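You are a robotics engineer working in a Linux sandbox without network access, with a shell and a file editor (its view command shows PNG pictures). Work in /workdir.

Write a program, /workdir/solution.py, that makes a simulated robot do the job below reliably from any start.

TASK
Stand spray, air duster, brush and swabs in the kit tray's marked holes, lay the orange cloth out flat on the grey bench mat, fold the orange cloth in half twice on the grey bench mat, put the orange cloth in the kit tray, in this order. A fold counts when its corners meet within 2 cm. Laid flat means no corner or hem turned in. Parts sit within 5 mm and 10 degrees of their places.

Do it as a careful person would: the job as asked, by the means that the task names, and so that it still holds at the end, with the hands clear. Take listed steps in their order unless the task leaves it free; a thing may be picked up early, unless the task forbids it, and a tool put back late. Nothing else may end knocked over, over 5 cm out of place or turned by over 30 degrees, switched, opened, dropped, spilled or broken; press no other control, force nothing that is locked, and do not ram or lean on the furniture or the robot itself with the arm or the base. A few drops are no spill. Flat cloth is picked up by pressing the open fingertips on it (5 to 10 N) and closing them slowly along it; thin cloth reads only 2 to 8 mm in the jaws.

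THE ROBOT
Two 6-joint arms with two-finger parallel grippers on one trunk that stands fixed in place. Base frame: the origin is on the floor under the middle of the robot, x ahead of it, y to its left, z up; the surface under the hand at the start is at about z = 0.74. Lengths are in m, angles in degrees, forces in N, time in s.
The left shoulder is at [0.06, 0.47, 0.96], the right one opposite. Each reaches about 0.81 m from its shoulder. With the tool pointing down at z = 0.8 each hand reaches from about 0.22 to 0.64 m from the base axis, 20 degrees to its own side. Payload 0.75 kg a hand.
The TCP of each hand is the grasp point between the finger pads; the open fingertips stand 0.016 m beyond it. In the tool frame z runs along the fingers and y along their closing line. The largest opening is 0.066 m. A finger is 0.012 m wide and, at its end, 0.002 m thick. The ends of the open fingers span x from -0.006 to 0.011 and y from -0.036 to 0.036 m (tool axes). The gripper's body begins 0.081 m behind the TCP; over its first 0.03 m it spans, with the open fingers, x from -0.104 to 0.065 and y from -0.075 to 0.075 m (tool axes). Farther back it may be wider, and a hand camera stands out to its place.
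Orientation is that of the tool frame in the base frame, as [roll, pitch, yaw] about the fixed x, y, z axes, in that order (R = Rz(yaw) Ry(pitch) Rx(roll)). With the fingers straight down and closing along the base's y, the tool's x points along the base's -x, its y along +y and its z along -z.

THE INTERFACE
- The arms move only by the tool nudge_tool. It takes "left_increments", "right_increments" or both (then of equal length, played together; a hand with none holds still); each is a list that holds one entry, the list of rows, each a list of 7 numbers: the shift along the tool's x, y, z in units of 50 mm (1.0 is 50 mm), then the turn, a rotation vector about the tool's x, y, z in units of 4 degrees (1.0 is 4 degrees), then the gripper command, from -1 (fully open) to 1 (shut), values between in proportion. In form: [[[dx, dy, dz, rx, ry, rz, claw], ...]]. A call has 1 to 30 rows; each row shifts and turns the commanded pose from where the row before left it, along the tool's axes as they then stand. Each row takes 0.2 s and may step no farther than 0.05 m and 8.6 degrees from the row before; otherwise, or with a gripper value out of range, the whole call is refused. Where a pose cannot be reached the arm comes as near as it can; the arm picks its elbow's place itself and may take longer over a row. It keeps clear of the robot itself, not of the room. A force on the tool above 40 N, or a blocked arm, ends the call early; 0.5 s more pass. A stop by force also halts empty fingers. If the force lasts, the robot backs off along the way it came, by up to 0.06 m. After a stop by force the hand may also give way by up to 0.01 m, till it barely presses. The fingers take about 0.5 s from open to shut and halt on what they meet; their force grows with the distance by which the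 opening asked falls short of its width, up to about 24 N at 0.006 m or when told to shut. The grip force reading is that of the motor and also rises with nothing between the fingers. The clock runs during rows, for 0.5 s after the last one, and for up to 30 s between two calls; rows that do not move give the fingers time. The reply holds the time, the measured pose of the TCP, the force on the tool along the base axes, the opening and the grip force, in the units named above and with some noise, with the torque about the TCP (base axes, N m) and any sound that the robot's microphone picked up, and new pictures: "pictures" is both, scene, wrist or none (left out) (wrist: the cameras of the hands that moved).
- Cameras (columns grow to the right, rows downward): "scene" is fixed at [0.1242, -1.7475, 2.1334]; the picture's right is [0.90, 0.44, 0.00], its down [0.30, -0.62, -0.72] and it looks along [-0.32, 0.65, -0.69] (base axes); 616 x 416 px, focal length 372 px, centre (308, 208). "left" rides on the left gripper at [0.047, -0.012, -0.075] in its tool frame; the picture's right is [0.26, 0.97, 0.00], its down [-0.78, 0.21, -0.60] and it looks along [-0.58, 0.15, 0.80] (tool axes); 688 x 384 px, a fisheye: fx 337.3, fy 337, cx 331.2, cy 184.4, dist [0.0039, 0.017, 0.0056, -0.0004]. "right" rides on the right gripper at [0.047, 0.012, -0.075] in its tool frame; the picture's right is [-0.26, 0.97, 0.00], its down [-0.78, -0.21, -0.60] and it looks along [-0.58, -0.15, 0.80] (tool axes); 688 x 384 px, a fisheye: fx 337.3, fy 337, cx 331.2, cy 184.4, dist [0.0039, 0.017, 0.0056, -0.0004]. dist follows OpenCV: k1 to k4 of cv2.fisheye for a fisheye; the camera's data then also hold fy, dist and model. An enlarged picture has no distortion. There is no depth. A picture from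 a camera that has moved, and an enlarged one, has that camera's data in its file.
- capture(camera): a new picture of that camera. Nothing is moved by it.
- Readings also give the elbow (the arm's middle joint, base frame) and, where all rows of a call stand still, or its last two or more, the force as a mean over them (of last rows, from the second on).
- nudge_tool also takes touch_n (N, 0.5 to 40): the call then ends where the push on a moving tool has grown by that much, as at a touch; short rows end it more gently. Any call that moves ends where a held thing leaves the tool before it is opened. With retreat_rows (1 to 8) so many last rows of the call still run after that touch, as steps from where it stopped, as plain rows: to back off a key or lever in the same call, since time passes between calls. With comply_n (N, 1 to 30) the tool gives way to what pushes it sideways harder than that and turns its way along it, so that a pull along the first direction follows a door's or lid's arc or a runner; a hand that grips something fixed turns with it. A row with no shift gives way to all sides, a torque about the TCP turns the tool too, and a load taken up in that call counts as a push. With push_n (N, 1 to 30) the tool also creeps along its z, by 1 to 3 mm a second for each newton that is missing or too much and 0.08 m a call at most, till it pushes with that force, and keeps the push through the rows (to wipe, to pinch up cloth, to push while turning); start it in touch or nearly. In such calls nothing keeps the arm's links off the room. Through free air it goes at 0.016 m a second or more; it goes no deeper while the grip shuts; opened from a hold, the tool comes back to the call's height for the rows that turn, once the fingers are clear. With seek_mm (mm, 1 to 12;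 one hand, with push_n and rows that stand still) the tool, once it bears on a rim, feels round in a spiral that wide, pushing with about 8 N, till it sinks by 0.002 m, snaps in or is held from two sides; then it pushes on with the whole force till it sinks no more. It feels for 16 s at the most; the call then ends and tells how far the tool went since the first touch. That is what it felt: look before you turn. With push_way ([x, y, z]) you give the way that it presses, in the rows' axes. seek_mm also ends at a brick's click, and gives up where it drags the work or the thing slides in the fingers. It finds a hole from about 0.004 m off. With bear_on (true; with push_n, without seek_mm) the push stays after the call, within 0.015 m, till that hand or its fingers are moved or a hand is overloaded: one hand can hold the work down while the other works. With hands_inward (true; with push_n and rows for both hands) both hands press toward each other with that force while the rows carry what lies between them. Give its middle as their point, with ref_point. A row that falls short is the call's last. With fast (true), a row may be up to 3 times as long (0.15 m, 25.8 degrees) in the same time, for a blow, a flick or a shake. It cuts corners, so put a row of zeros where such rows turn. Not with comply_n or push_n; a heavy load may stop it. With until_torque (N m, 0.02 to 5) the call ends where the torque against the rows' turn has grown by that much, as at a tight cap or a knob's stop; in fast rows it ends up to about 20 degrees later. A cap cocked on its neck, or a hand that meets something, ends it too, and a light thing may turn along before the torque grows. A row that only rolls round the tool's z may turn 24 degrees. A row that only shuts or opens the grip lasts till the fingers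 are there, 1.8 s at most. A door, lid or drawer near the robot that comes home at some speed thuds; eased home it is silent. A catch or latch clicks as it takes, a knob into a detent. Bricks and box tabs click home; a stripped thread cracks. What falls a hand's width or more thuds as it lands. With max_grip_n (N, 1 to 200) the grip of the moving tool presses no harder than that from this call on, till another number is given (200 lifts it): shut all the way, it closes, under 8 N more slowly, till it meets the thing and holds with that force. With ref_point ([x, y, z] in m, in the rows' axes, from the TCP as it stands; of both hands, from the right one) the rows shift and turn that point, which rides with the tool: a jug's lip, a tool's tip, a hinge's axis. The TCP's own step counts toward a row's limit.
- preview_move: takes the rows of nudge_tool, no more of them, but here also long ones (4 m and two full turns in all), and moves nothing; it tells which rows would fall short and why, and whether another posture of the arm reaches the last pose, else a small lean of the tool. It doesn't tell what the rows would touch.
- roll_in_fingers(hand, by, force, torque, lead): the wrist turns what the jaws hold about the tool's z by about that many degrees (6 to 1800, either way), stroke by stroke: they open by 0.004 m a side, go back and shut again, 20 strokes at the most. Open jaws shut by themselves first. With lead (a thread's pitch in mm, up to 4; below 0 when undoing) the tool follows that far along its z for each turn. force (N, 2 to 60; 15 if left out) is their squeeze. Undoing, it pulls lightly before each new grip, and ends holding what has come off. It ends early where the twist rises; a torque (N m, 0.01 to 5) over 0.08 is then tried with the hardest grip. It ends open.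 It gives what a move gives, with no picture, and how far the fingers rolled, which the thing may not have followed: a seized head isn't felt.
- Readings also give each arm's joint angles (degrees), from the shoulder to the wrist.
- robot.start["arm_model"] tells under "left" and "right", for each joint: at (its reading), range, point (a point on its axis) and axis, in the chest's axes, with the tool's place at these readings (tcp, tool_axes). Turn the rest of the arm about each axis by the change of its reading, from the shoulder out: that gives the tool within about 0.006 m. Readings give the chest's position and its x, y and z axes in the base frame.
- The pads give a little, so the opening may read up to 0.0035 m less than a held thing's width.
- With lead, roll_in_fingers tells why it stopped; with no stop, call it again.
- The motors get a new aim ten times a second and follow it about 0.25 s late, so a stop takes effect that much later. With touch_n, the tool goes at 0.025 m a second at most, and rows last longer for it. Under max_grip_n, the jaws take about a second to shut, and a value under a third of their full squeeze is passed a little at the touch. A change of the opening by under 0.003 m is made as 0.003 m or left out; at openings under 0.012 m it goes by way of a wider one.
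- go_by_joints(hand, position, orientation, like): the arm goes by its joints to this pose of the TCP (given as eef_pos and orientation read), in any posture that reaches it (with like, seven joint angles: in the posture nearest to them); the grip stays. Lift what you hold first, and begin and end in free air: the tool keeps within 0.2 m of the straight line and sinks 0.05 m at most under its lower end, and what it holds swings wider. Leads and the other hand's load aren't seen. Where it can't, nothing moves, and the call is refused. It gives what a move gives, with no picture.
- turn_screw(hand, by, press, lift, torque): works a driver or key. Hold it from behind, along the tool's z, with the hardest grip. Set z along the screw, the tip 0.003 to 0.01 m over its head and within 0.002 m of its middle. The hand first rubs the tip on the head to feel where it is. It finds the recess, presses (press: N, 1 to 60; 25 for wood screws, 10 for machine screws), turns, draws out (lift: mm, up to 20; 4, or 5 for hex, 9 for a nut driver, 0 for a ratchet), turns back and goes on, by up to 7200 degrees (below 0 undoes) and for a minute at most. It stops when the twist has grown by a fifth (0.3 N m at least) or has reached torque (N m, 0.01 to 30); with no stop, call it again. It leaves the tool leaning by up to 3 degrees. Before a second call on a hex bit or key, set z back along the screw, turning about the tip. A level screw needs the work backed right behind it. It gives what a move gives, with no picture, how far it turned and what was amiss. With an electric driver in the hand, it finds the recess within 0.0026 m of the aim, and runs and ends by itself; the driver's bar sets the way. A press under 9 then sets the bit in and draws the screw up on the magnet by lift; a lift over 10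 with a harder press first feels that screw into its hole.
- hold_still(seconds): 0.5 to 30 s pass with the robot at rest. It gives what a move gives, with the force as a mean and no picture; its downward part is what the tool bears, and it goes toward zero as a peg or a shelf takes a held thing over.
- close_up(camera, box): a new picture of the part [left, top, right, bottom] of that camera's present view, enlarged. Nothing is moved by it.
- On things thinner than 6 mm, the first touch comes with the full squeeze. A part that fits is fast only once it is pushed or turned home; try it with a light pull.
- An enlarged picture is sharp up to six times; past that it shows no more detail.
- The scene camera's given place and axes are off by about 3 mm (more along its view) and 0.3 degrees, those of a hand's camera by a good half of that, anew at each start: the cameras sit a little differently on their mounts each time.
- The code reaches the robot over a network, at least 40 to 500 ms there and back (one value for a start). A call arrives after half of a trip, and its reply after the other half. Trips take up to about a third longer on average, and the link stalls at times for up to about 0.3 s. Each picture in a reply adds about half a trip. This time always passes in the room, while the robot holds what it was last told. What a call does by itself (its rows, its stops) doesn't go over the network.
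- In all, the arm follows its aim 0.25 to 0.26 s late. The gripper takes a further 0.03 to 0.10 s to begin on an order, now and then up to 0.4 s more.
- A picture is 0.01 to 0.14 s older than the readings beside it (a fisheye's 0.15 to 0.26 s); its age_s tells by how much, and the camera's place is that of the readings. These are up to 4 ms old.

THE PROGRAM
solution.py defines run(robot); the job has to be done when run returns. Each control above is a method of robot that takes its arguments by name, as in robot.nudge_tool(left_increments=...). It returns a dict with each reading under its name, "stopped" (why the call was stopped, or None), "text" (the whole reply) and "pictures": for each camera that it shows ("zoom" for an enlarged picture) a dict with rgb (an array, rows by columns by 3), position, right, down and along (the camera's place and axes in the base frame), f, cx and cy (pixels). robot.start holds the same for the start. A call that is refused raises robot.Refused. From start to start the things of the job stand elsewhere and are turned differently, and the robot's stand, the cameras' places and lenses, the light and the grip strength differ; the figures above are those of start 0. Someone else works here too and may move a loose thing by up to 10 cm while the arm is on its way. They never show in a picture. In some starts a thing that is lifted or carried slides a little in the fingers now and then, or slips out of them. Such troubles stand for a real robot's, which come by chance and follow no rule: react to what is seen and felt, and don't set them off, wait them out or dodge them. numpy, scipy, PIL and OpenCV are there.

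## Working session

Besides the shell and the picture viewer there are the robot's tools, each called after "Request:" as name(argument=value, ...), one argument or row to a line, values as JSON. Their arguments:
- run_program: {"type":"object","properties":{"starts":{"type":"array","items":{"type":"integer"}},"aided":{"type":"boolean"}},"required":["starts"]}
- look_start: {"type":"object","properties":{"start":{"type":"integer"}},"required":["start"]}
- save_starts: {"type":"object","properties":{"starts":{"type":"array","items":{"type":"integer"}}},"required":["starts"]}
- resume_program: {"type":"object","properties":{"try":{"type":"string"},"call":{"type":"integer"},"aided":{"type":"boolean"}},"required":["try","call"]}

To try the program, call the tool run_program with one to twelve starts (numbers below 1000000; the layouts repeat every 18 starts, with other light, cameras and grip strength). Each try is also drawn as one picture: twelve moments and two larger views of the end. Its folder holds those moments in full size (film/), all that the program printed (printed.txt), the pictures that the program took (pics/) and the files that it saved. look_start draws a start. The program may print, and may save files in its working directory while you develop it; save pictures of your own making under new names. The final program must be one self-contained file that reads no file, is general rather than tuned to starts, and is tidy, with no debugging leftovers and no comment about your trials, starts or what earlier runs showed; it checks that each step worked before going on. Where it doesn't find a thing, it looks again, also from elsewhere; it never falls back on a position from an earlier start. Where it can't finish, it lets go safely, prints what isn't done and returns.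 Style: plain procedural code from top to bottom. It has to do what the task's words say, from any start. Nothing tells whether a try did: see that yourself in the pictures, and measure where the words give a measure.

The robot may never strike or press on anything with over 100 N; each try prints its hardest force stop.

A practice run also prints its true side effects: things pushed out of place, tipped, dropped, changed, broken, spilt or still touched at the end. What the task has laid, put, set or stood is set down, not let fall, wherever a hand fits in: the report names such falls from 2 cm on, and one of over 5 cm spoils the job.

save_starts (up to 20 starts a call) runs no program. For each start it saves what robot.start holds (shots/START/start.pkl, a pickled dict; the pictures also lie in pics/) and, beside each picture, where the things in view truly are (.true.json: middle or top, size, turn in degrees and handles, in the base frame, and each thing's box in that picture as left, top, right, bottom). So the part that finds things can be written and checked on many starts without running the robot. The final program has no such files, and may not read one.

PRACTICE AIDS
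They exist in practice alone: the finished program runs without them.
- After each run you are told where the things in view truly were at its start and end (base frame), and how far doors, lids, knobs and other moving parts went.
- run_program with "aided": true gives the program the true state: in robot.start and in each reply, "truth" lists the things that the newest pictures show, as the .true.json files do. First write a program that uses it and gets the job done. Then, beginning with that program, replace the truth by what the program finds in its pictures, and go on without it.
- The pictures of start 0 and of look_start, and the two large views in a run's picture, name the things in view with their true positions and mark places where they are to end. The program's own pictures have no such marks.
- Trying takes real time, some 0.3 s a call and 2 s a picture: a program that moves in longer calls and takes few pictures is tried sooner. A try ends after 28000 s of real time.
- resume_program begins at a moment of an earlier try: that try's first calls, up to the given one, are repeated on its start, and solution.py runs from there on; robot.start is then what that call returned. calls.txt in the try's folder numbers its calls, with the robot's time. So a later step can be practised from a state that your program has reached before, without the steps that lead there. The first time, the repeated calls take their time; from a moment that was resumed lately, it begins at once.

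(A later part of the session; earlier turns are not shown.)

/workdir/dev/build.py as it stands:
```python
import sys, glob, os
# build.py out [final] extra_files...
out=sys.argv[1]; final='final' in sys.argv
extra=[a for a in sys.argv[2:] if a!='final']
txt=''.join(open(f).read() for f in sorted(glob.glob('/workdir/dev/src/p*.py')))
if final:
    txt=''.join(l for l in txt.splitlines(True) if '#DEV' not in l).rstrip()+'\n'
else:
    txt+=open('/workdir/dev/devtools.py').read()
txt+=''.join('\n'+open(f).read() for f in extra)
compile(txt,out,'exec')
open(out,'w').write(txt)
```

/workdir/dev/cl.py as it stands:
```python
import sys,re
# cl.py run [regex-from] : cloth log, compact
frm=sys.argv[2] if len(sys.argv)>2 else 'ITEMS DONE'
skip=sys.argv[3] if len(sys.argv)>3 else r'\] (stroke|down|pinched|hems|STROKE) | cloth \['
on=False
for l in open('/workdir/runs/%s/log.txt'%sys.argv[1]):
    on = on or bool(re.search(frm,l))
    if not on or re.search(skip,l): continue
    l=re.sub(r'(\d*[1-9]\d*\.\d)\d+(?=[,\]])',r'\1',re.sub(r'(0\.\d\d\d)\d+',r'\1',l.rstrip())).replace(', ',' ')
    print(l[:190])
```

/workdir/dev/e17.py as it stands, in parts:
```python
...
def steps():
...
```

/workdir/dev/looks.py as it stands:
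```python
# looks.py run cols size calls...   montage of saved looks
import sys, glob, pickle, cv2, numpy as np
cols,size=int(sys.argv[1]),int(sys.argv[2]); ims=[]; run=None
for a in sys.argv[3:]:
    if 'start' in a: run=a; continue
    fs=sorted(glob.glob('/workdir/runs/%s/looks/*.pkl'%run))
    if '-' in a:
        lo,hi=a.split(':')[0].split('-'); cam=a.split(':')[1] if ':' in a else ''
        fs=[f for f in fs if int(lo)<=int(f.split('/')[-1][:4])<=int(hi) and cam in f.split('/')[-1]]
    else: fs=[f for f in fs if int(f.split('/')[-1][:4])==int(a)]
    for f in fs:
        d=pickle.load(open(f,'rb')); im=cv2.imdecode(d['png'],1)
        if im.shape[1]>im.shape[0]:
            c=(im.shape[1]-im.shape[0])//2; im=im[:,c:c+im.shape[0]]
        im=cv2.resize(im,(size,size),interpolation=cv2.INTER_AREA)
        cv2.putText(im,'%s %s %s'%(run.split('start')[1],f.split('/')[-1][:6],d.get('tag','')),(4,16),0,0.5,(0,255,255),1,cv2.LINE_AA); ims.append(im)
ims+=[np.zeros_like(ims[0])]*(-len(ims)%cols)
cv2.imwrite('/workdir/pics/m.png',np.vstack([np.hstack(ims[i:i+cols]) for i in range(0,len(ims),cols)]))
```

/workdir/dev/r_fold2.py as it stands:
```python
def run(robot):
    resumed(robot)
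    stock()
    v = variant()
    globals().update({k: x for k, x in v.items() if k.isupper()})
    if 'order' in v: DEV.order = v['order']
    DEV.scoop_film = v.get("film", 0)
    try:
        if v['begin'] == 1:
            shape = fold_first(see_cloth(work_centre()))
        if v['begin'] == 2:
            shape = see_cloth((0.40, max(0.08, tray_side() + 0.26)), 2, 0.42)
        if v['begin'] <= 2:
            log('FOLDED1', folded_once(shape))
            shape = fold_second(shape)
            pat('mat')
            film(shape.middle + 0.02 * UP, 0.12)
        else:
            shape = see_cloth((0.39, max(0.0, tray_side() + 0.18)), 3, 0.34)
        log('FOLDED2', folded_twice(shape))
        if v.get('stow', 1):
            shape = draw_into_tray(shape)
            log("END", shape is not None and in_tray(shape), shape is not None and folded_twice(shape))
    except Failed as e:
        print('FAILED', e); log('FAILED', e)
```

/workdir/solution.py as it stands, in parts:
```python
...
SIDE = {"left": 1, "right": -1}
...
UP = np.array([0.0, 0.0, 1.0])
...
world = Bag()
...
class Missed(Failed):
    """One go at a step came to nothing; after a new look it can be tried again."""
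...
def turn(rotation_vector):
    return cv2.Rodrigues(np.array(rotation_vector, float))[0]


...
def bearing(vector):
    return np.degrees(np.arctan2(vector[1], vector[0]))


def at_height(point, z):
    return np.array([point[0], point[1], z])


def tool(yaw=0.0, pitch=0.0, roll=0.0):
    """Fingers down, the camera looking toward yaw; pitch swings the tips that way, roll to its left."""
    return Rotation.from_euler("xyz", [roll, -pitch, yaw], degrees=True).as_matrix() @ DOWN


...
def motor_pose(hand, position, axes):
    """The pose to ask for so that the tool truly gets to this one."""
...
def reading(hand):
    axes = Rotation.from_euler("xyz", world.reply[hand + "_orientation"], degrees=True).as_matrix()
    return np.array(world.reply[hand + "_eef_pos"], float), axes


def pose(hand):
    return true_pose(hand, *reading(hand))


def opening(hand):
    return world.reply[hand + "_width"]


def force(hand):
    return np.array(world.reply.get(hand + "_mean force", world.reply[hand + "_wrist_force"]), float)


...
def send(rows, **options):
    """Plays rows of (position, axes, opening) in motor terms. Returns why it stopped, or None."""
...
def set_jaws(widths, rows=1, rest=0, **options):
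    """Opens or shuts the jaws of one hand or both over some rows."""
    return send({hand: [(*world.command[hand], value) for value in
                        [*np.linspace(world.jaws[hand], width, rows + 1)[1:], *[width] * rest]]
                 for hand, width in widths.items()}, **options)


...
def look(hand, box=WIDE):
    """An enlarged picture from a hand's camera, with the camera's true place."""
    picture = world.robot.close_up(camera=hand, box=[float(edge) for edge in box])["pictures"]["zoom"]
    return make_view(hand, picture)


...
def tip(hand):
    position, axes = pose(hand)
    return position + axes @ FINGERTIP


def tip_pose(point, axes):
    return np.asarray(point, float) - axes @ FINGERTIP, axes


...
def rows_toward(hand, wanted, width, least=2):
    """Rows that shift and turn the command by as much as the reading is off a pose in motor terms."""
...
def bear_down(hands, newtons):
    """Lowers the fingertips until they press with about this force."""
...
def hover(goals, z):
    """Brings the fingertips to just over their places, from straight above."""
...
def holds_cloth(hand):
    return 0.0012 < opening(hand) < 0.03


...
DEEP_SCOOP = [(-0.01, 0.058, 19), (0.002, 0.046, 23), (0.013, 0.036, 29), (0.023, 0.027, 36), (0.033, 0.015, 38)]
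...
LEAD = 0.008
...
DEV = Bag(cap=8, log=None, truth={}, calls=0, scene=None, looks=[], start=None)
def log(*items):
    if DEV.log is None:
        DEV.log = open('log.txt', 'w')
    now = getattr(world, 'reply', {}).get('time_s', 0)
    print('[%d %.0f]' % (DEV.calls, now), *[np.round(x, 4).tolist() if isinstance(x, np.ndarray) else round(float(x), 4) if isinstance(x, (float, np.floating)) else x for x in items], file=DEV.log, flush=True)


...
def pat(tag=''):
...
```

View /workdir/pics/m.png

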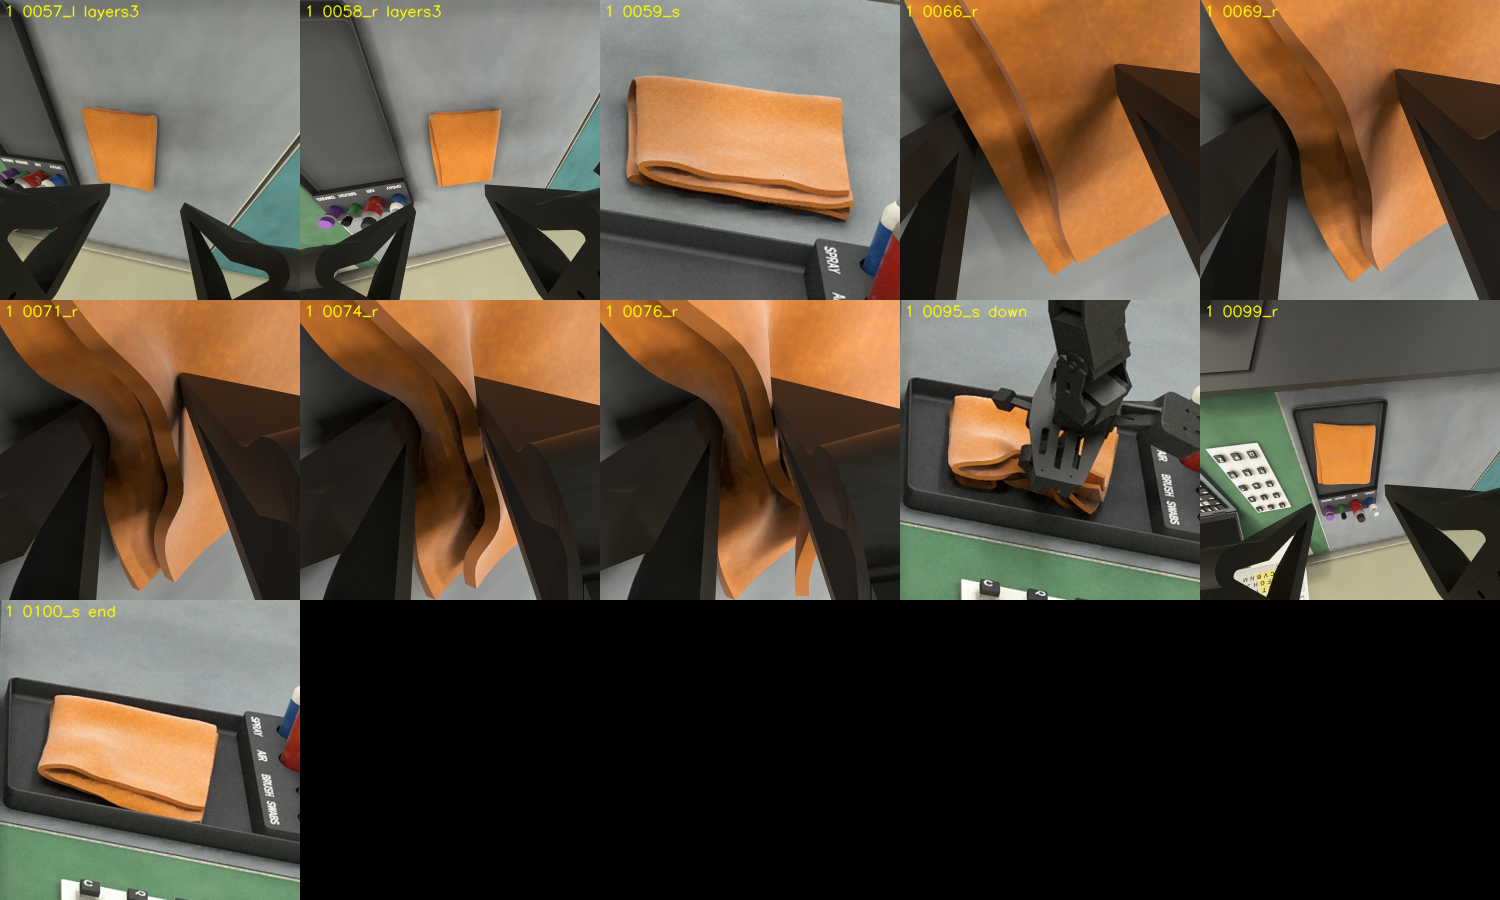

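```bash
cd /workdir
tail -1 runs/093_start1/calls.txt; grep -n "close_up" runs/093_start1/calls.txt | sed -n '/^38[5-9]\|^39[0-5]/p'
cat > dev/e40.py <<'E'
WIGGLE = (0.008, 0.0, 4)
PRESS = 3


def scoop(hand, edge, outward, steps):
    places = [(edge - under * outward + (width / 2 + 0.001) * (np.sin(np.radians(lean)) * UP - np.cos(np.radians(lean)) * outward),
               tool(bearing(outward * SIDE[hand]) - 90, 0, -SIDE[hand] * lean)) for under, width, lean in steps]
    poses = [motor_pose(hand, *tip_pose(*place)) for place in places]
    world.jaws[hand] = steps[0][1]
    hover({hand: places[0]}, places[0][0][2] + 0.003)
    for before, (position, axes), (_, width, _) in zip(poses, poses[1:], steps[1:]):
        bear_down([hand], PRESS)
        height = reading(hand)[0][2] + position[2] - before[0][2]
        signs = [1, 0, -1, 0] * WIGGLE[2]
        rows = rows_toward(hand, (at_height(position, height), axes), width, len(signs))
        rows = [(p + sign * WIGGLE[0] * a[:, 0], a @ turn(UP * np.radians(sign * WIGGLE[1])), w) for (p, a, w), sign in zip(rows, signs)]
        send({hand: rows})
        log("scoop", round(float(force(hand)[2]), 1), "lower tip", ((tip(hand) - edge + pose(hand)[1][:, 1] * (opening(hand) / 2 + 0.001) * -np.sign(pose(hand)[1][2, 1])) * 1000).round(1))  #DEV
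        pat('step')
        if getattr(DEV, "scoop_film", 0): look(hand, (200, 60, 480, 300))  #DEV
    set_jaws({hand: 0.0}, rest=2)
    if getattr(DEV, "scoop_film", 0): look(hand, (200, 60, 480, 300))  #DEV
    log("scooped", opening(hand), (tip(hand) - edge) * 1000)  #DEV
    if not holds_cloth(hand):
        raise Missed("the folded cloth could not be taken")
E
cat > dev/queue.txt <<'E'
dict(begin=3, film=1, order=[1,2,3,0], WIGGLE=(0.012, 0.0, 3), DEEP_SCOOP=[(-0.008, 0.064, 38), (0.004, 0.058, 38), (0.014, 0.047, 38), (0.024, 0.035, 38), (0.034, 0.02, 38)])
E
python3 dev/build.py solution.py dev/e40.py dev/r_fold2.py
```

```text
433 576.5 s close_up
390:390 532.0 s close_up
391:391 532.3 s close_up
392:392 532.6 s close_up
```

Request:
resume_program(
  try="093_start1",
  call=391,
  aided=true,
)

```text
start 1: the program ran to its end; ended at 590 s after 44 calls; force stops 0; side effects: none; picture: runs/094_start1/film.png
truly, at the start (base frame, m): screen spray bottle middle [0.314, 0.157, 0.795], turned 107.0 degrees; air duster can middle [0.245, 0.18, 0.802], turned -127.0 degrees; keyboard brush middle [0.448, 0.263, 0.788], turned -86.0 degrees; swab tube middle [0.531, 0.11, 0.783], turned 111.0 degrees; orange cloth middle [0.376, -0.032, 0.763], its own corners [[0.288, 0.024, 0.752], [0.365, -0.059, 0.742], [0.334, -0.094, 0.794], [0.448, 0.08, 0.743]], 27% lying open; grey bench mat top [0.484, -0.048, 0.74], turned -90.0 degrees; kit tray top [0.315, -0.29, 0.744], turned -90.0 degrees; kit tray middle [0.355, -0.29, 0.757], turned -90.0 degrees
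truly, at the end (base frame, m): screen spray bottle middle [0.473, -0.213, 0.799], turned 85.0 degrees; air duster can middle [0.472, -0.268, 0.806], turned -171.0 degrees; keyboard brush middle [0.472, -0.322, 0.792], turned 93.0 degrees; swab tube middle [0.472, -0.37, 0.787], turned -18.0 degrees; orange cloth middle [0.318, -0.29, 0.757], its own corners [[0.382, -0.367, 0.766], [0.379, -0.358, 0.747], [0.381, -0.374, 0.747], [0.385, -0.377, 0.764]], 27% lying open; grey bench mat top [0.484, -0.048, 0.74], turned -90.0 degrees; kit tray top [0.315, -0.29, 0.744], turned -90.0 degrees; kit tray middle [0.355, -0.29, 0.757], turned -90.0 degrees; key cap middle [0.275, -0.527, 0.757], turned 0.0 degrees; key cap middle [0.315, -0.527, 0.757], turned -90.0 degrees; key cap middle [0.355, -0.527, 0.757], turned -90.0 degrees; key cap middle [0.275, -0.565, 0.757], turned -90.0 degrees; key cap middle [0.395, -0.527, 0.757], turned -90.0 degrees; key cap middle [0.315, -0.565, 0.757], turned -90.0 degrees; key cap middle [0.355, -0.565, 0.757], turned 0.0 degrees; key cap middle [0.435, -0.527, 0.757], turned -90.0 degrees
```

```bash
cd /workdir; for r in 094; do python3 dev/cl.py ${r}_start1 VARIANT '\] (down|pinched|hems|STROKE|stroke) | cloth \[|TRUE' | cut -c1-160; done; python3 dev/looks.py 4 350 094_start1 6-200
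```

```text
[2 534] VARIANT dict(begin=3 film=1 order=[1,2,3,0] WIGGLE=(0.012 0.0 3) DEEP_SCOOP=[(-0.008 0.064 38) (0.004 0.058 38) (0.014 0.047 38) (0.024 0.035 38) (0.034
[5 536] SEEN cover 0.27 mid [393 -15] sides [156 159 157 153] diag [226 216] bends [62 73 60 68] dent 0 bulge 6 turn -2
[5 536] FOLDED2 True
[10 547] scoop 7.2 lower tip [11.0 2.1 -1.0]
[10 547] PAT step K [466 -86 754] x [3 0 0 -3] y [7 -5 -6 5] z [3 6 21 24] SPREAD 13 0.27 0.771 tips [[319 299 1017] [410 -73 758]]
[12 550] scoop 7.4 lower tip [2.6 14.4 -1.3]
[12 550] PAT step K [466 -86 754] x [3 0 -1 -3] y [7 -5 -6 5] z [3 7 21 24] SPREAD 13 0.26 0.77 tips [[319 299 1017] [402 -66 753]]
[14 554] scoop 8.1 lower tip [-0.0 23.3 -1.2]
[14 554] PAT step K [464 -86 754] x [4 0 -1 -2] y [7 -5 -6 5] z [3 7 22 24] SPREAD 13 0.26 0.77 tips [[318 299 1017] [399 -61 750]]
[16 557] scoop 10.7 lower tip [-0.6 34.4 -1.2]
[16 557] PAT step K [461 -85 755] x [3 0 -1 -2] y [6 -6 -6 5] z [3 7 24 25] SPREAD 12 0.25 0.769 tips [[318 300 1018] [398 -56 745]]
[19 559] scooped 0.008 [-0.762 44.7 8.2]
[19 559] PAT scooped K [460 -83 760] x [2 0 -1 0] y [3 -6 -4 7] z [3 14 33 31] SPREAD 12 0.24 0.775 tips [[318 300 1018] [398 -54 748]]
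[22 562] PAT steer K [437 -107 773] x [1 0 1 -1] y [1 -6 -3 7] z [8 32 46 46] SPREAD 13 0.24 0.793 tips [[318 300 1018] [376 -76 762]]
[26 567] PAT steer K [363 -191 823] x [-9 -2 5 7] y [-3 -5 -1 9] z [56 83 97 96] SPREAD 20 0.21 0.85 tips [[318 300 1018] [322 -138 821]]
[30 571] PAT steer K [379 -259 833] x [-7 1 4 2] y [-3 -5 0 8] z [61 94 110 107] SPREAD 14 0.21 0.859 tips [[318 300 1018] [320 -228 830]]
[33 574] PAT steer K [379 -330 818] x [-10 1 6 3] y [-5 -5 2 9] z [46 79 94 93] SPREAD 18 0.21 0.849 tips [[318 300 1018] [321 -300 820]]
[35 576] PAT steer K [383 -353 795] x [-7 1 5 1] y [-1 -6 0 6] z [22 57 71 71] SPREAD 12 0.23 0.825 tips [[318 300 1018] [322 -329 795]]
[37 579] PAT steer K [380 -364 767] x [-1 1 3 -3] y [8 -7 -5 5] z [7 22 38 40] SPREAD 15 0.24 0.793 tips [[318 300 1018] [325 -331 763]]
[43 589] SEEN cover 0.28 mid [322 -286] sides [154 169 160 155] diag [228 223] bends [81 73 71 57] dent 0 bulge 5 turn -2
[43 589] PAT end K [384 -366 756] x [-3 -1 3 0] y [11 -5 -8 2] z [7 7 24 26] SPREAD 19 0.27 0.781 tips [[318 300 1018] [271 -334 1030]]
[43 589] END True True
```

View /workdir/pics/m.png

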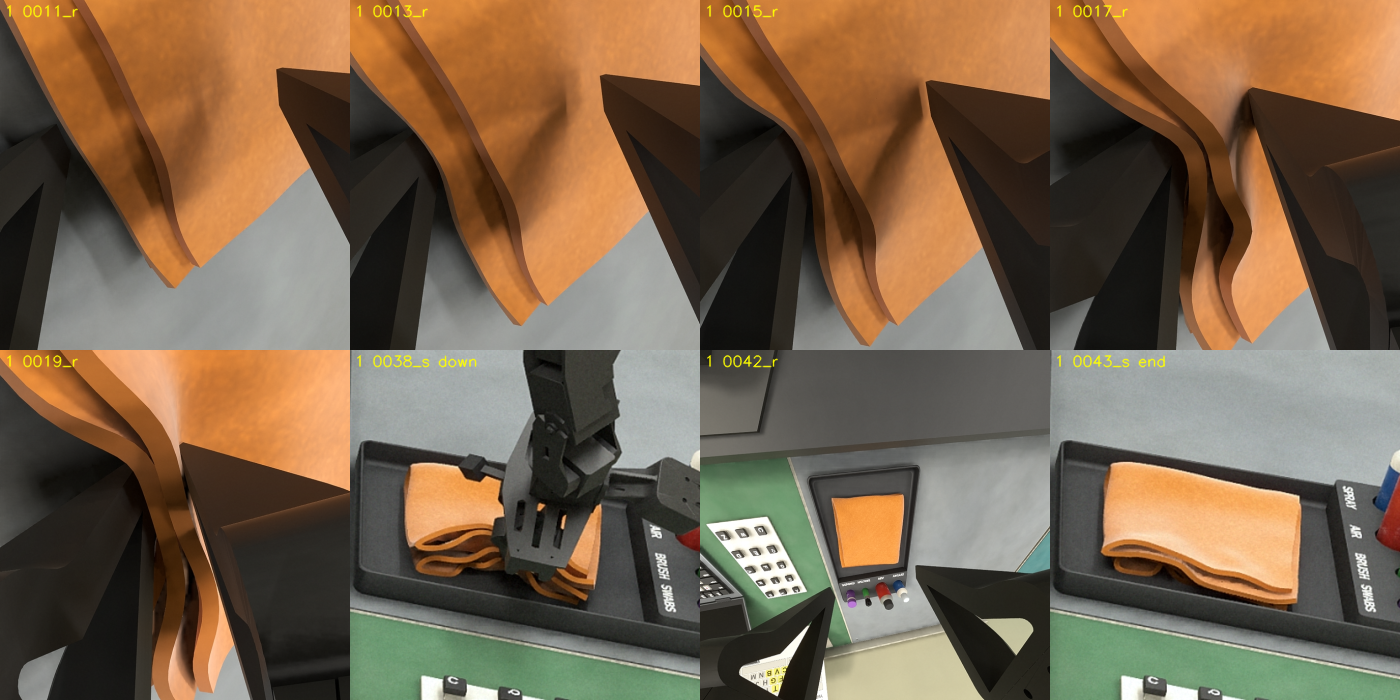

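```bash
cd /workdir; wc -l dev/src/*.py; cat dev/src/p65*.py; cat dev/e40.py; cat dev/r_fold2.py
```

```text
   195 dev/src/p10_base.py
   100 dev/src/p20_move.py
   353 dev/src/p30_look.py
    34 dev/src/p35_survey.py
   186 dev/src/p40_things.py
   147 dev/src/p45_room.py
   438 dev/src/p50_items.py
    73 dev/src/p60_outline.py
   297 dev/src/p65_pinch.py
   330 dev/src/p70_cloth.py
    59 dev/src/p80_run.py
  2212 total
# ---------------------------------------------------------------- handling cloth
# Here a hand's place is that of its fingertips, with the tool's axes.

FINGERTIP = np.array([0.0035, 0, TIP])
WRIST_POINTS = box_points((-0.03, 0.03), (-0.03, 0.03), (-0.23, -0.11))[::3]
ABOVE_ALL = 0.90
PINCH = 0.045


def tip(hand):
    position, axes = pose(hand)
    return position + axes @ FINGERTIP


def tip_pose(point, axes):
    return np.asarray(point, float) - axes @ FINGERTIP, axes


def leaning(hand, point, axes):
    """The pose with the fingertips at a point and the tool leant toward the shoulder no more than reach asks."""
    hinge = np.cross(unit(at_height(point - SHOULDER[hand], 0)), UP)
    options = []
    for lean in np.radians(sorted(range(-30, 76, 2), key=lambda angle: abs(angle - 0.1))):
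        goal = tip_pose(point, turn(hinge * lean) @ axes)
        options.append((ease(hand, *goal), goal))
        if options[-1][0] > 2:
            break
    return max(options, key=lambda option: option[0])[1]


def glide(paths, step=0.035, rest=0):
    """Takes the fingertips of one hand or both through lists of places, leaning the tools as reach asks."""
    last = {hand: (tip(hand), pose(hand)[1]) for hand in paths}
    poses = {hand: [] for hand in paths}
    for goals in zip(*paths.values()):
        goals = {hand: (np.asarray(point, float), axes) for hand, (point, axes) in zip(paths, goals)}
        count = 1 + int(max(max(norm(point - last[hand][0]) / (1.9 * step),
                                norm(tool_angles(hand, axes) - tool_angles(hand, last[hand][1])) / 14)
                            for hand, (point, axes) in goals.items()))
        for hand, goal in goals.items():
            poses[hand] += [leaning(hand, *each) for each in between(hand, last[hand], goal, np.arange(1, count + 1) / count)]
        last = goals
    for _ in range(4):
        stopped = move(poses, step, rest)
        if not stopped:
            return
        # Cloth that shifts in the jaws ends a call, though it may well be held still.
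        if "left the tool" not in stopped:
            break
        done = np.argmin(sum(norm([position - pose(hand)[0] for position, _ in path]) for hand, path in poses.items()))
        poses = {hand: path[done:] for hand, path in poses.items()}
    raise Missed(stopped)


def steer(paths, step=0.025):
    """Like glide, but step by step, each making up for what the joints' friction held back."""
    last = {hand: (tip(hand), pose(hand)[1]) for hand in paths}
    for goals in zip(*paths.values()):
        goals = dict(zip(paths, goals))
        count = 1 + int(max(max(norm(point - last[hand][0]) / step, norm(turn_between(last[hand][1], axes)) / 0.12)
                            for hand, (point, axes) in goals.items()))
        for share in np.arange(1, count + 1) / count:
            rows = {}
            for hand, goal in goals.items():
                wanted = motor_pose(hand, *leaning(hand, *between(hand, last[hand], goal, [share])[0]))
                rows[hand] = rows_toward(hand, wanted, world.jaws[hand])
            stopped = send(rows)
            if stopped and "left the tool" not in stopped:
                raise Missed(stopped)
        pat("steer")  #DEV
        last = goals


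def rows_toward(hand, wanted, width, least=2):
    """Rows that shift and turn the command by as much as the reading is off a pose in motor terms."""
    (position, axes), now = world.command[hand], reading(hand)
    shift, twist = wanted[0] - now[0], turn_between(now[1], wanted[1])
    count = max(least, 1 + int(max(norm(shift) / 0.04, norm(twist) / 0.13)))
    return [(position + part * shift, turn(part * twist) @ axes, world.jaws[hand] + part * (width - world.jaws[hand]))
            for part in np.arange(1, count + 1) / count]


def hands_gap(left, right):
    clouds = [swept(np.vstack([hand_points(0.03)[::2], WRIST_POINTS]), [each])[0] for each in (left, right)]
    return norm(clouds[0][:, None] - clouds[1]).min()


def watching(hand, centre, distance):
    """A place from which the hand's camera has a point in the middle of what the fingers leave free."""
    hinge = np.cross(unit(at_height(centre - SHOULDER[hand], 0) - [0.1, 0, 0]), UP)
    for lean in range(14, 50, 2):
        axes = turn(hinge * np.radians(lean)) @ tool(-10 * SIDE[hand])
        position = centre - axes @ (CAMERA + [-0.1 * distance, 0, distance])
        if ease(hand, position, axes) > 3:
            break
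    return position + axes @ FINGERTIP, axes


def watch(centre, distance, hands=HANDS):
    """Pictures of a place on the bench from above."""
    paths = {}
    for hand in hands:
        world.jaws[hand] = OPEN
        paths[hand] = [(at_height(tip(hand), max(tip(hand)[2], ABOVE_ALL)), pose(hand)[1]),
                       watching(hand, at_height(centre, TABLE) + [0, 0.045 * SIDE[hand], 0], distance)]
    glide(paths, 0.045, rest=2)
    return [look(hand, OVERVIEW) for hand in hands]


def see_cloth(centre, layers=1, distance=0.47):
    """The cloth's silhouette; where it isn't wholly in view, the hands look from elsewhere too."""
    views = []
    for places in (STOCK_LOOKS, SURVEY[1:5], SECOND_SURVEY):
        DEV.tag = "layers%d" % layers  #DEV
        views += watch(centre, distance)
        DEV.tag = ""  #DEV
        shape = silhouette(views, TABLE + 0.004 * layers)
        if shape is None:
            views += look_round(places)
            shape = silhouette(views, TABLE + 0.004 * layers)
        if shape is not None:
            report(shape)  #DEV
            if shape.whole or places is SECOND_SURVEY:
                return shape
            centre, distance = shape.middle, 0.5
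    raise Failed("the orange cloth was not found")


def bear_down(hands, newtons):
    """Lowers the fingertips until they press with about this force."""
    for _ in range(12):
        rows = {}
        for hand in hands:
            short = newtons - force(hand)[2]
            if short > 0.2 * newtons:
                position, axes = world.command[hand]
                way = UP + 0.5 * unit(at_height(position - SHOULDER[hand], 0)) * (short > 2.5 and force(hand)[2] > 2.5)
                rows[hand] = [(position - way * min(0.004, short * 0.0006), axes, world.jaws[hand])]
        if not rows:
            return
        send(rows)


def hover(goals, z):
    """Brings the fingertips to just over their places, from straight above."""
    paths = {}
    for hand, (point, axes) in goals.items():
        level = max(tip(hand)[2], z + 0.02) if norm((tip(hand) - point)[:2]) < 0.07 else ABOVE_ALL
        paths[hand] = [(at_height(tip(hand), max(tip(hand)[2], level)), pose(hand)[1]),
                       (at_height(point, min(level, ABOVE_ALL)), axes), (at_height(point, min(level, z + 0.05)), axes)]
    glide(paths, 0.04)
    poses = {hand: tip_pose(at_height(point, z), axes) for hand, (point, axes) in goals.items()}
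    stopped = move({hand: [(position + 0.008 * UP, axes)] for hand, (position, axes) in poses.items()}, 0.02)
    if stopped or move({hand: [(position + (position - pose(hand)[0]) * [1, 1, 0], axes)]
                        for hand, (position, axes) in poses.items()}, 0.02):
        raise Missed("the way down to the cloth is blocked")


def shut(hands, push):
    """Shuts the jaws slowly while they press on the cloth."""
    for _ in range(4):
        bear_down(hands, push)
        widths = [*np.arange(max(opening(hand) for hand in hands) - 0.005, 0.011, -0.005), 0.0]
        if not send({hand: [(*world.command[hand], width) for width in widths] for hand in hands}):
            return


def holds_cloth(hand):
    return 0.0012 < opening(hand) < 0.03


def pinch(goals, width=PINCH, push=9, layers=1):
    """Pinches up the cloth at the given places and lifts it a little."""
    for more in range(3):
        for hand in goals:
            world.jaws[hand] = min(width + 0.007 * more, OPEN)
        hover(goals, TABLE + 0.006 * layers)
        bear_down(goals, push + 2 * more)
        log("down", [(hand, (tip(hand) - at_height(goals[hand][0], TABLE)) * 1000, force(hand)[2]) for hand in goals])  #DEV
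        shut(goals, push + 2 * more)
        glide({hand: [(tip(hand) + 0.025 * UP, axes)] for hand, (_, axes) in goals.items()}, 0.012)
        log("pinched", [opening(hand) for hand in goals])  #DEV
        goals = {hand: goal for hand, goal in goals.items() if not holds_cloth(hand)}
        if not goals:
            return
    raise Missed("the cloth could not be pinched")


def open_gently(hands, width):
    for hand in hands:
        world.jaws[hand] = max(opening(hand), 0.008)
    set_jaws({hand: width for hand in hands}, rows=round(width / 0.007))


def unpinch(hands, width=0.035, back=0.05):
    """Opens the jaws and draws them back, then up, off the cloth."""
    open_gently(hands, width)
    glide({hand: [(tip(hand) - back * pose(hand)[1][:, 2] + (0.055 - back) * UP, pose(hand)[1])] for hand in hands}, 0.015)


# How a folded cloth is scooped: how far the lower fingertip is under its edge, the opening, and the tool's lean.
SCOOP = [(-0.01, 0.05, 26), (0.0, 0.042, 28), (0.009, 0.033, 30), (0.018, 0.023, 32), (0.027, 0.013, 32)]
DEEP_SCOOP = [(-0.01, 0.058, 19), (0.002, 0.046, 23), (0.013, 0.036, 29), (0.023, 0.027, 36), (0.033, 0.015, 38)]


def scoop(hand, edge, outward, steps):
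    """Takes all layers at an edge: one fingertip slides under them along the mat while the other comes down on top."""
    places = [(edge - under * outward + (width / 2 + 0.001) * (np.sin(np.radians(lean)) * UP - np.cos(np.radians(lean)) * outward),
               tool(bearing(outward * SIDE[hand]) - 90, 0, -SIDE[hand] * lean)) for under, width, lean in steps]
    poses = [motor_pose(hand, *tip_pose(*place)) for place in places]
    world.jaws[hand] = steps[0][1]
    hover({hand: places[0]}, places[0][0][2] + 0.003)
    for before, (position, axes), (_, width, _) in zip(poses, poses[1:], steps[1:]):
        bear_down([hand], 4)
        height = reading(hand)[0][2] + position[2] - before[0][2]
        send({hand: rows_toward(hand, (at_height(position, height), axes), width, 3)})
        log("scoop", round(float(force(hand)[2]), 1), "lower tip", ((tip(hand) - edge + pose(hand)[1][:, 1] * (opening(hand) / 2 + 0.001) * -np.sign(pose(hand)[1][2, 1])) * 1000).round(1))  #DEV
        if getattr(DEV, "scoop_film", 0): look(hand, (200, 60, 480, 300))  #DEV
    set_jaws({hand: 0.0}, rest=2)
    if getattr(DEV, "scoop_film", 0): look(hand, (200, 60, 480, 300))  #DEV
    log("scooped", opening(hand), (tip(hand) - edge) * 1000)  #DEV
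    if not holds_cloth(hand):
        raise Missed("the folded cloth could not be taken")


def stroke(plan, width, layers=1, step=0.04):
    """Slides the fingertips of one hand or both from a start to an end, pressing lightly. They stay down."""
    for hand in plan:
        world.jaws[hand] = width
    hover({hand: (start, axes) for hand, (start, _, axes) in plan.items()}, TABLE + 0.003 * (layers + 1))
    for _ in range(10):
        bear_down(plan, 4)
        paths = {}
        log("stroke", [(((end - tip(hand))[:2] * 1000).round(1).tolist(), round(float(tip(hand)[2]) * 1000, 1), float(force(hand)[2])) for hand, (_, end, _) in plan.items()], truth_now() if layers > 1 else "")  #DEV
        for hand, (start, end, _) in plan.items():
            way, rest = unit(end - start), at_height(end - tip(hand), 0)
            if rest @ way > 0.1 * norm(end - start):
                position, axes = true_pose(hand, *world.command[hand])
                shift = way * min(rest @ way + 0.001, step) + 0.7 * (rest - way * (rest @ way))
                paths[hand] = [(position + shift + np.clip(force(hand)[2] - 6, 0, 5) * 0.0006 * UP, axes)]
        if not paths or move(paths, 0.01):
            return


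def drop_cloth():
    """Lowers whatever cloth is still held as far as there is room, and lets go of it."""
    for hand in HANDS:
        if world.jaws[hand] == 0:
            for drop in np.arange(tip(hand)[2] - TABLE - 0.03, 0, -0.02):
                goal = leaning(hand, tip(hand) - drop * UP, pose(hand)[1])
                if ease(hand, *goal) > 0 and route_margin(hand, [pose(hand), goal], hand_points(OPEN), None) > -0.01:
                    move({hand: [goal]}, 0.02)
                    break
    set_jaws({hand: max(world.jaws[hand], PINCH) for hand in HANDS}, rows=3)


def feasible(hand, poses, width):
    """Whether a hand with this opening can take these poses, clear of everything but the cloth."""
    return (min(ease(hand, position + lift * UP, axes) for position, axes in poses for lift in (0, 0.02)) > 3
            and room(swept(np.vstack([hand_points(width), WRIST_POINTS]), poses)).min() > 0.012)


def pinches(hand, shape, point, hem):
    """Ways to pinch the cloth close to a point of its outline, the best first: those that close across the hem."""
    near = level_grid(point[:2] - 0.06, point[:2] + 0.06, TABLE, CELL).reshape(-1, 3)
    found = []
    for yaw in np.arange(-165, 166, 15) - 45 * SIDE[hand]:
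        half = heading(yaw + 90) * PINCH / 2
        fits = near[np.minimum(depth_in(shape, near + half), depth_in(shape, near - half)) > 0.009]
        if not len(fits):
            continue
        centre = fits[np.argmin(norm(fits - point))]
        for pitch in (0, 10, -10, 20, -20, 30, 40):
            goal = tip_pose(centre, tool(yaw, pitch))
            if feasible(hand, [goal], PINCH + 0.01):
                cost = (norm(centre - point) + 0.025 * (heading(yaw + 90) @ unit(hem)) ** 2 + 0.0001 * abs(pitch - 5)
                        + 0.00008 * max(0, abs(yaw + 45 * SIDE[hand]) - 60))
                found.append(Bag(cost=cost, point=centre, yaw=yaw, axes=goal[1], tips=(centre + half, centre - half)))
                break
    return sorted(found, key=lambda each: each.cost)


def abreast(frame, way, holds):
    """Paths for both hands along a frame's x, one to each side.

    A row of the way: x, z, half their span, and the pitch; x and pitch are for both hands or a pair.
    """
    return {hand: [(to_base(frame, (np.resize(x, 2)[index], SIDE[hand] * half, z)),
                    turn(UP * frame[2]) @ turn((0, -np.radians(np.resize(pitch, 2)[index]), 0)) @ holds[hand])
                   for x, z, half, pitch in way] for index, hand in enumerate(HANDS)}


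def carry_cloth(frame, way, holds, step=0.03, rest=0):
    glide(abreast(frame, way, holds), step, rest)
    log("carried", [opening(hand) for hand in HANDS], [(tip(hand) * 1000).round().astype(int).tolist() for hand in HANDS], truth_now())  #DEV


WIGGLE = (0.008, 0.0, 4)
PRESS = 3


def scoop(hand, edge, outward, steps):
    places = [(edge - under * outward + (width / 2 + 0.001) * (np.sin(np.radians(lean)) * UP - np.cos(np.radians(lean)) * outward),
               tool(bearing(outward * SIDE[hand]) - 90, 0, -SIDE[hand] * lean)) for under, width, lean in steps]
    poses = [motor_pose(hand, *tip_pose(*place)) for place in places]
    world.jaws[hand] = steps[0][1]
    hover({hand: places[0]}, places[0][0][2] + 0.003)
    for before, (position, axes), (_, width, _) in zip(poses, poses[1:], steps[1:]):
        bear_down([hand], PRESS)
        height = reading(hand)[0][2] + position[2] - before[0][2]
        signs = [1, 0, -1, 0] * WIGGLE[2]
        rows = rows_toward(hand, (at_height(position, height), axes), width, len(signs))
        rows = [(p + sign * WIGGLE[0] * a[:, 0], a @ turn(UP * np.radians(sign * WIGGLE[1])), w) for (p, a, w), sign in zip(rows, signs)]
        send({hand: rows})
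        log("scoop", round(float(force(hand)[2]), 1), "lower tip", ((tip(hand) - edge + pose(hand)[1][:, 1] * (opening(hand) / 2 + 0.001) * -np.sign(pose(hand)[1][2, 1])) * 1000).round(1))  #DEV
        pat('step')
        if getattr(DEV, "scoop_film", 0): look(hand, (200, 60, 480, 300))  #DEV
    set_jaws({hand: 0.0}, rest=2)
    if getattr(DEV, "scoop_film", 0): look(hand, (200, 60, 480, 300))  #DEV
    log("scooped", opening(hand), (tip(hand) - edge) * 1000)  #DEV
    if not holds_cloth(hand):
        raise Missed("the folded cloth could not be taken")
def run(robot):
    resumed(robot)
    stock()
    v = variant()
    globals().update({k: x for k, x in v.items() if k.isupper()})
    if 'order' in v: DEV.order = v['order']
    DEV.scoop_film = v.get("film", 0)
    try:
        if v['begin'] == 1:
            shape = fold_first(see_cloth(work_centre()))
        if v['begin'] == 2:
            shape = see_cloth((0.40, max(0.08, tray_side() + 0.26)), 2, 0.42)
        if v['begin'] <= 2:
            log('FOLDED1', folded_once(shape))
            shape = fold_second(shape)
            pat('mat')
            film(shape.middle + 0.02 * UP, 0.12)
        else:
            shape = see_cloth((0.39, max(0.0, tray_side() + 0.18)), 3, 0.34)
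        log('FOLDED2', folded_twice(shape))
        if v.get('stow', 1):
            shape = draw_into_tray(shape)
            log("END", shape is not None and in_tray(shape), shape is not None and folded_twice(shape))
    except Failed as e:
        print('FAILED', e); log('FAILED', e)
```

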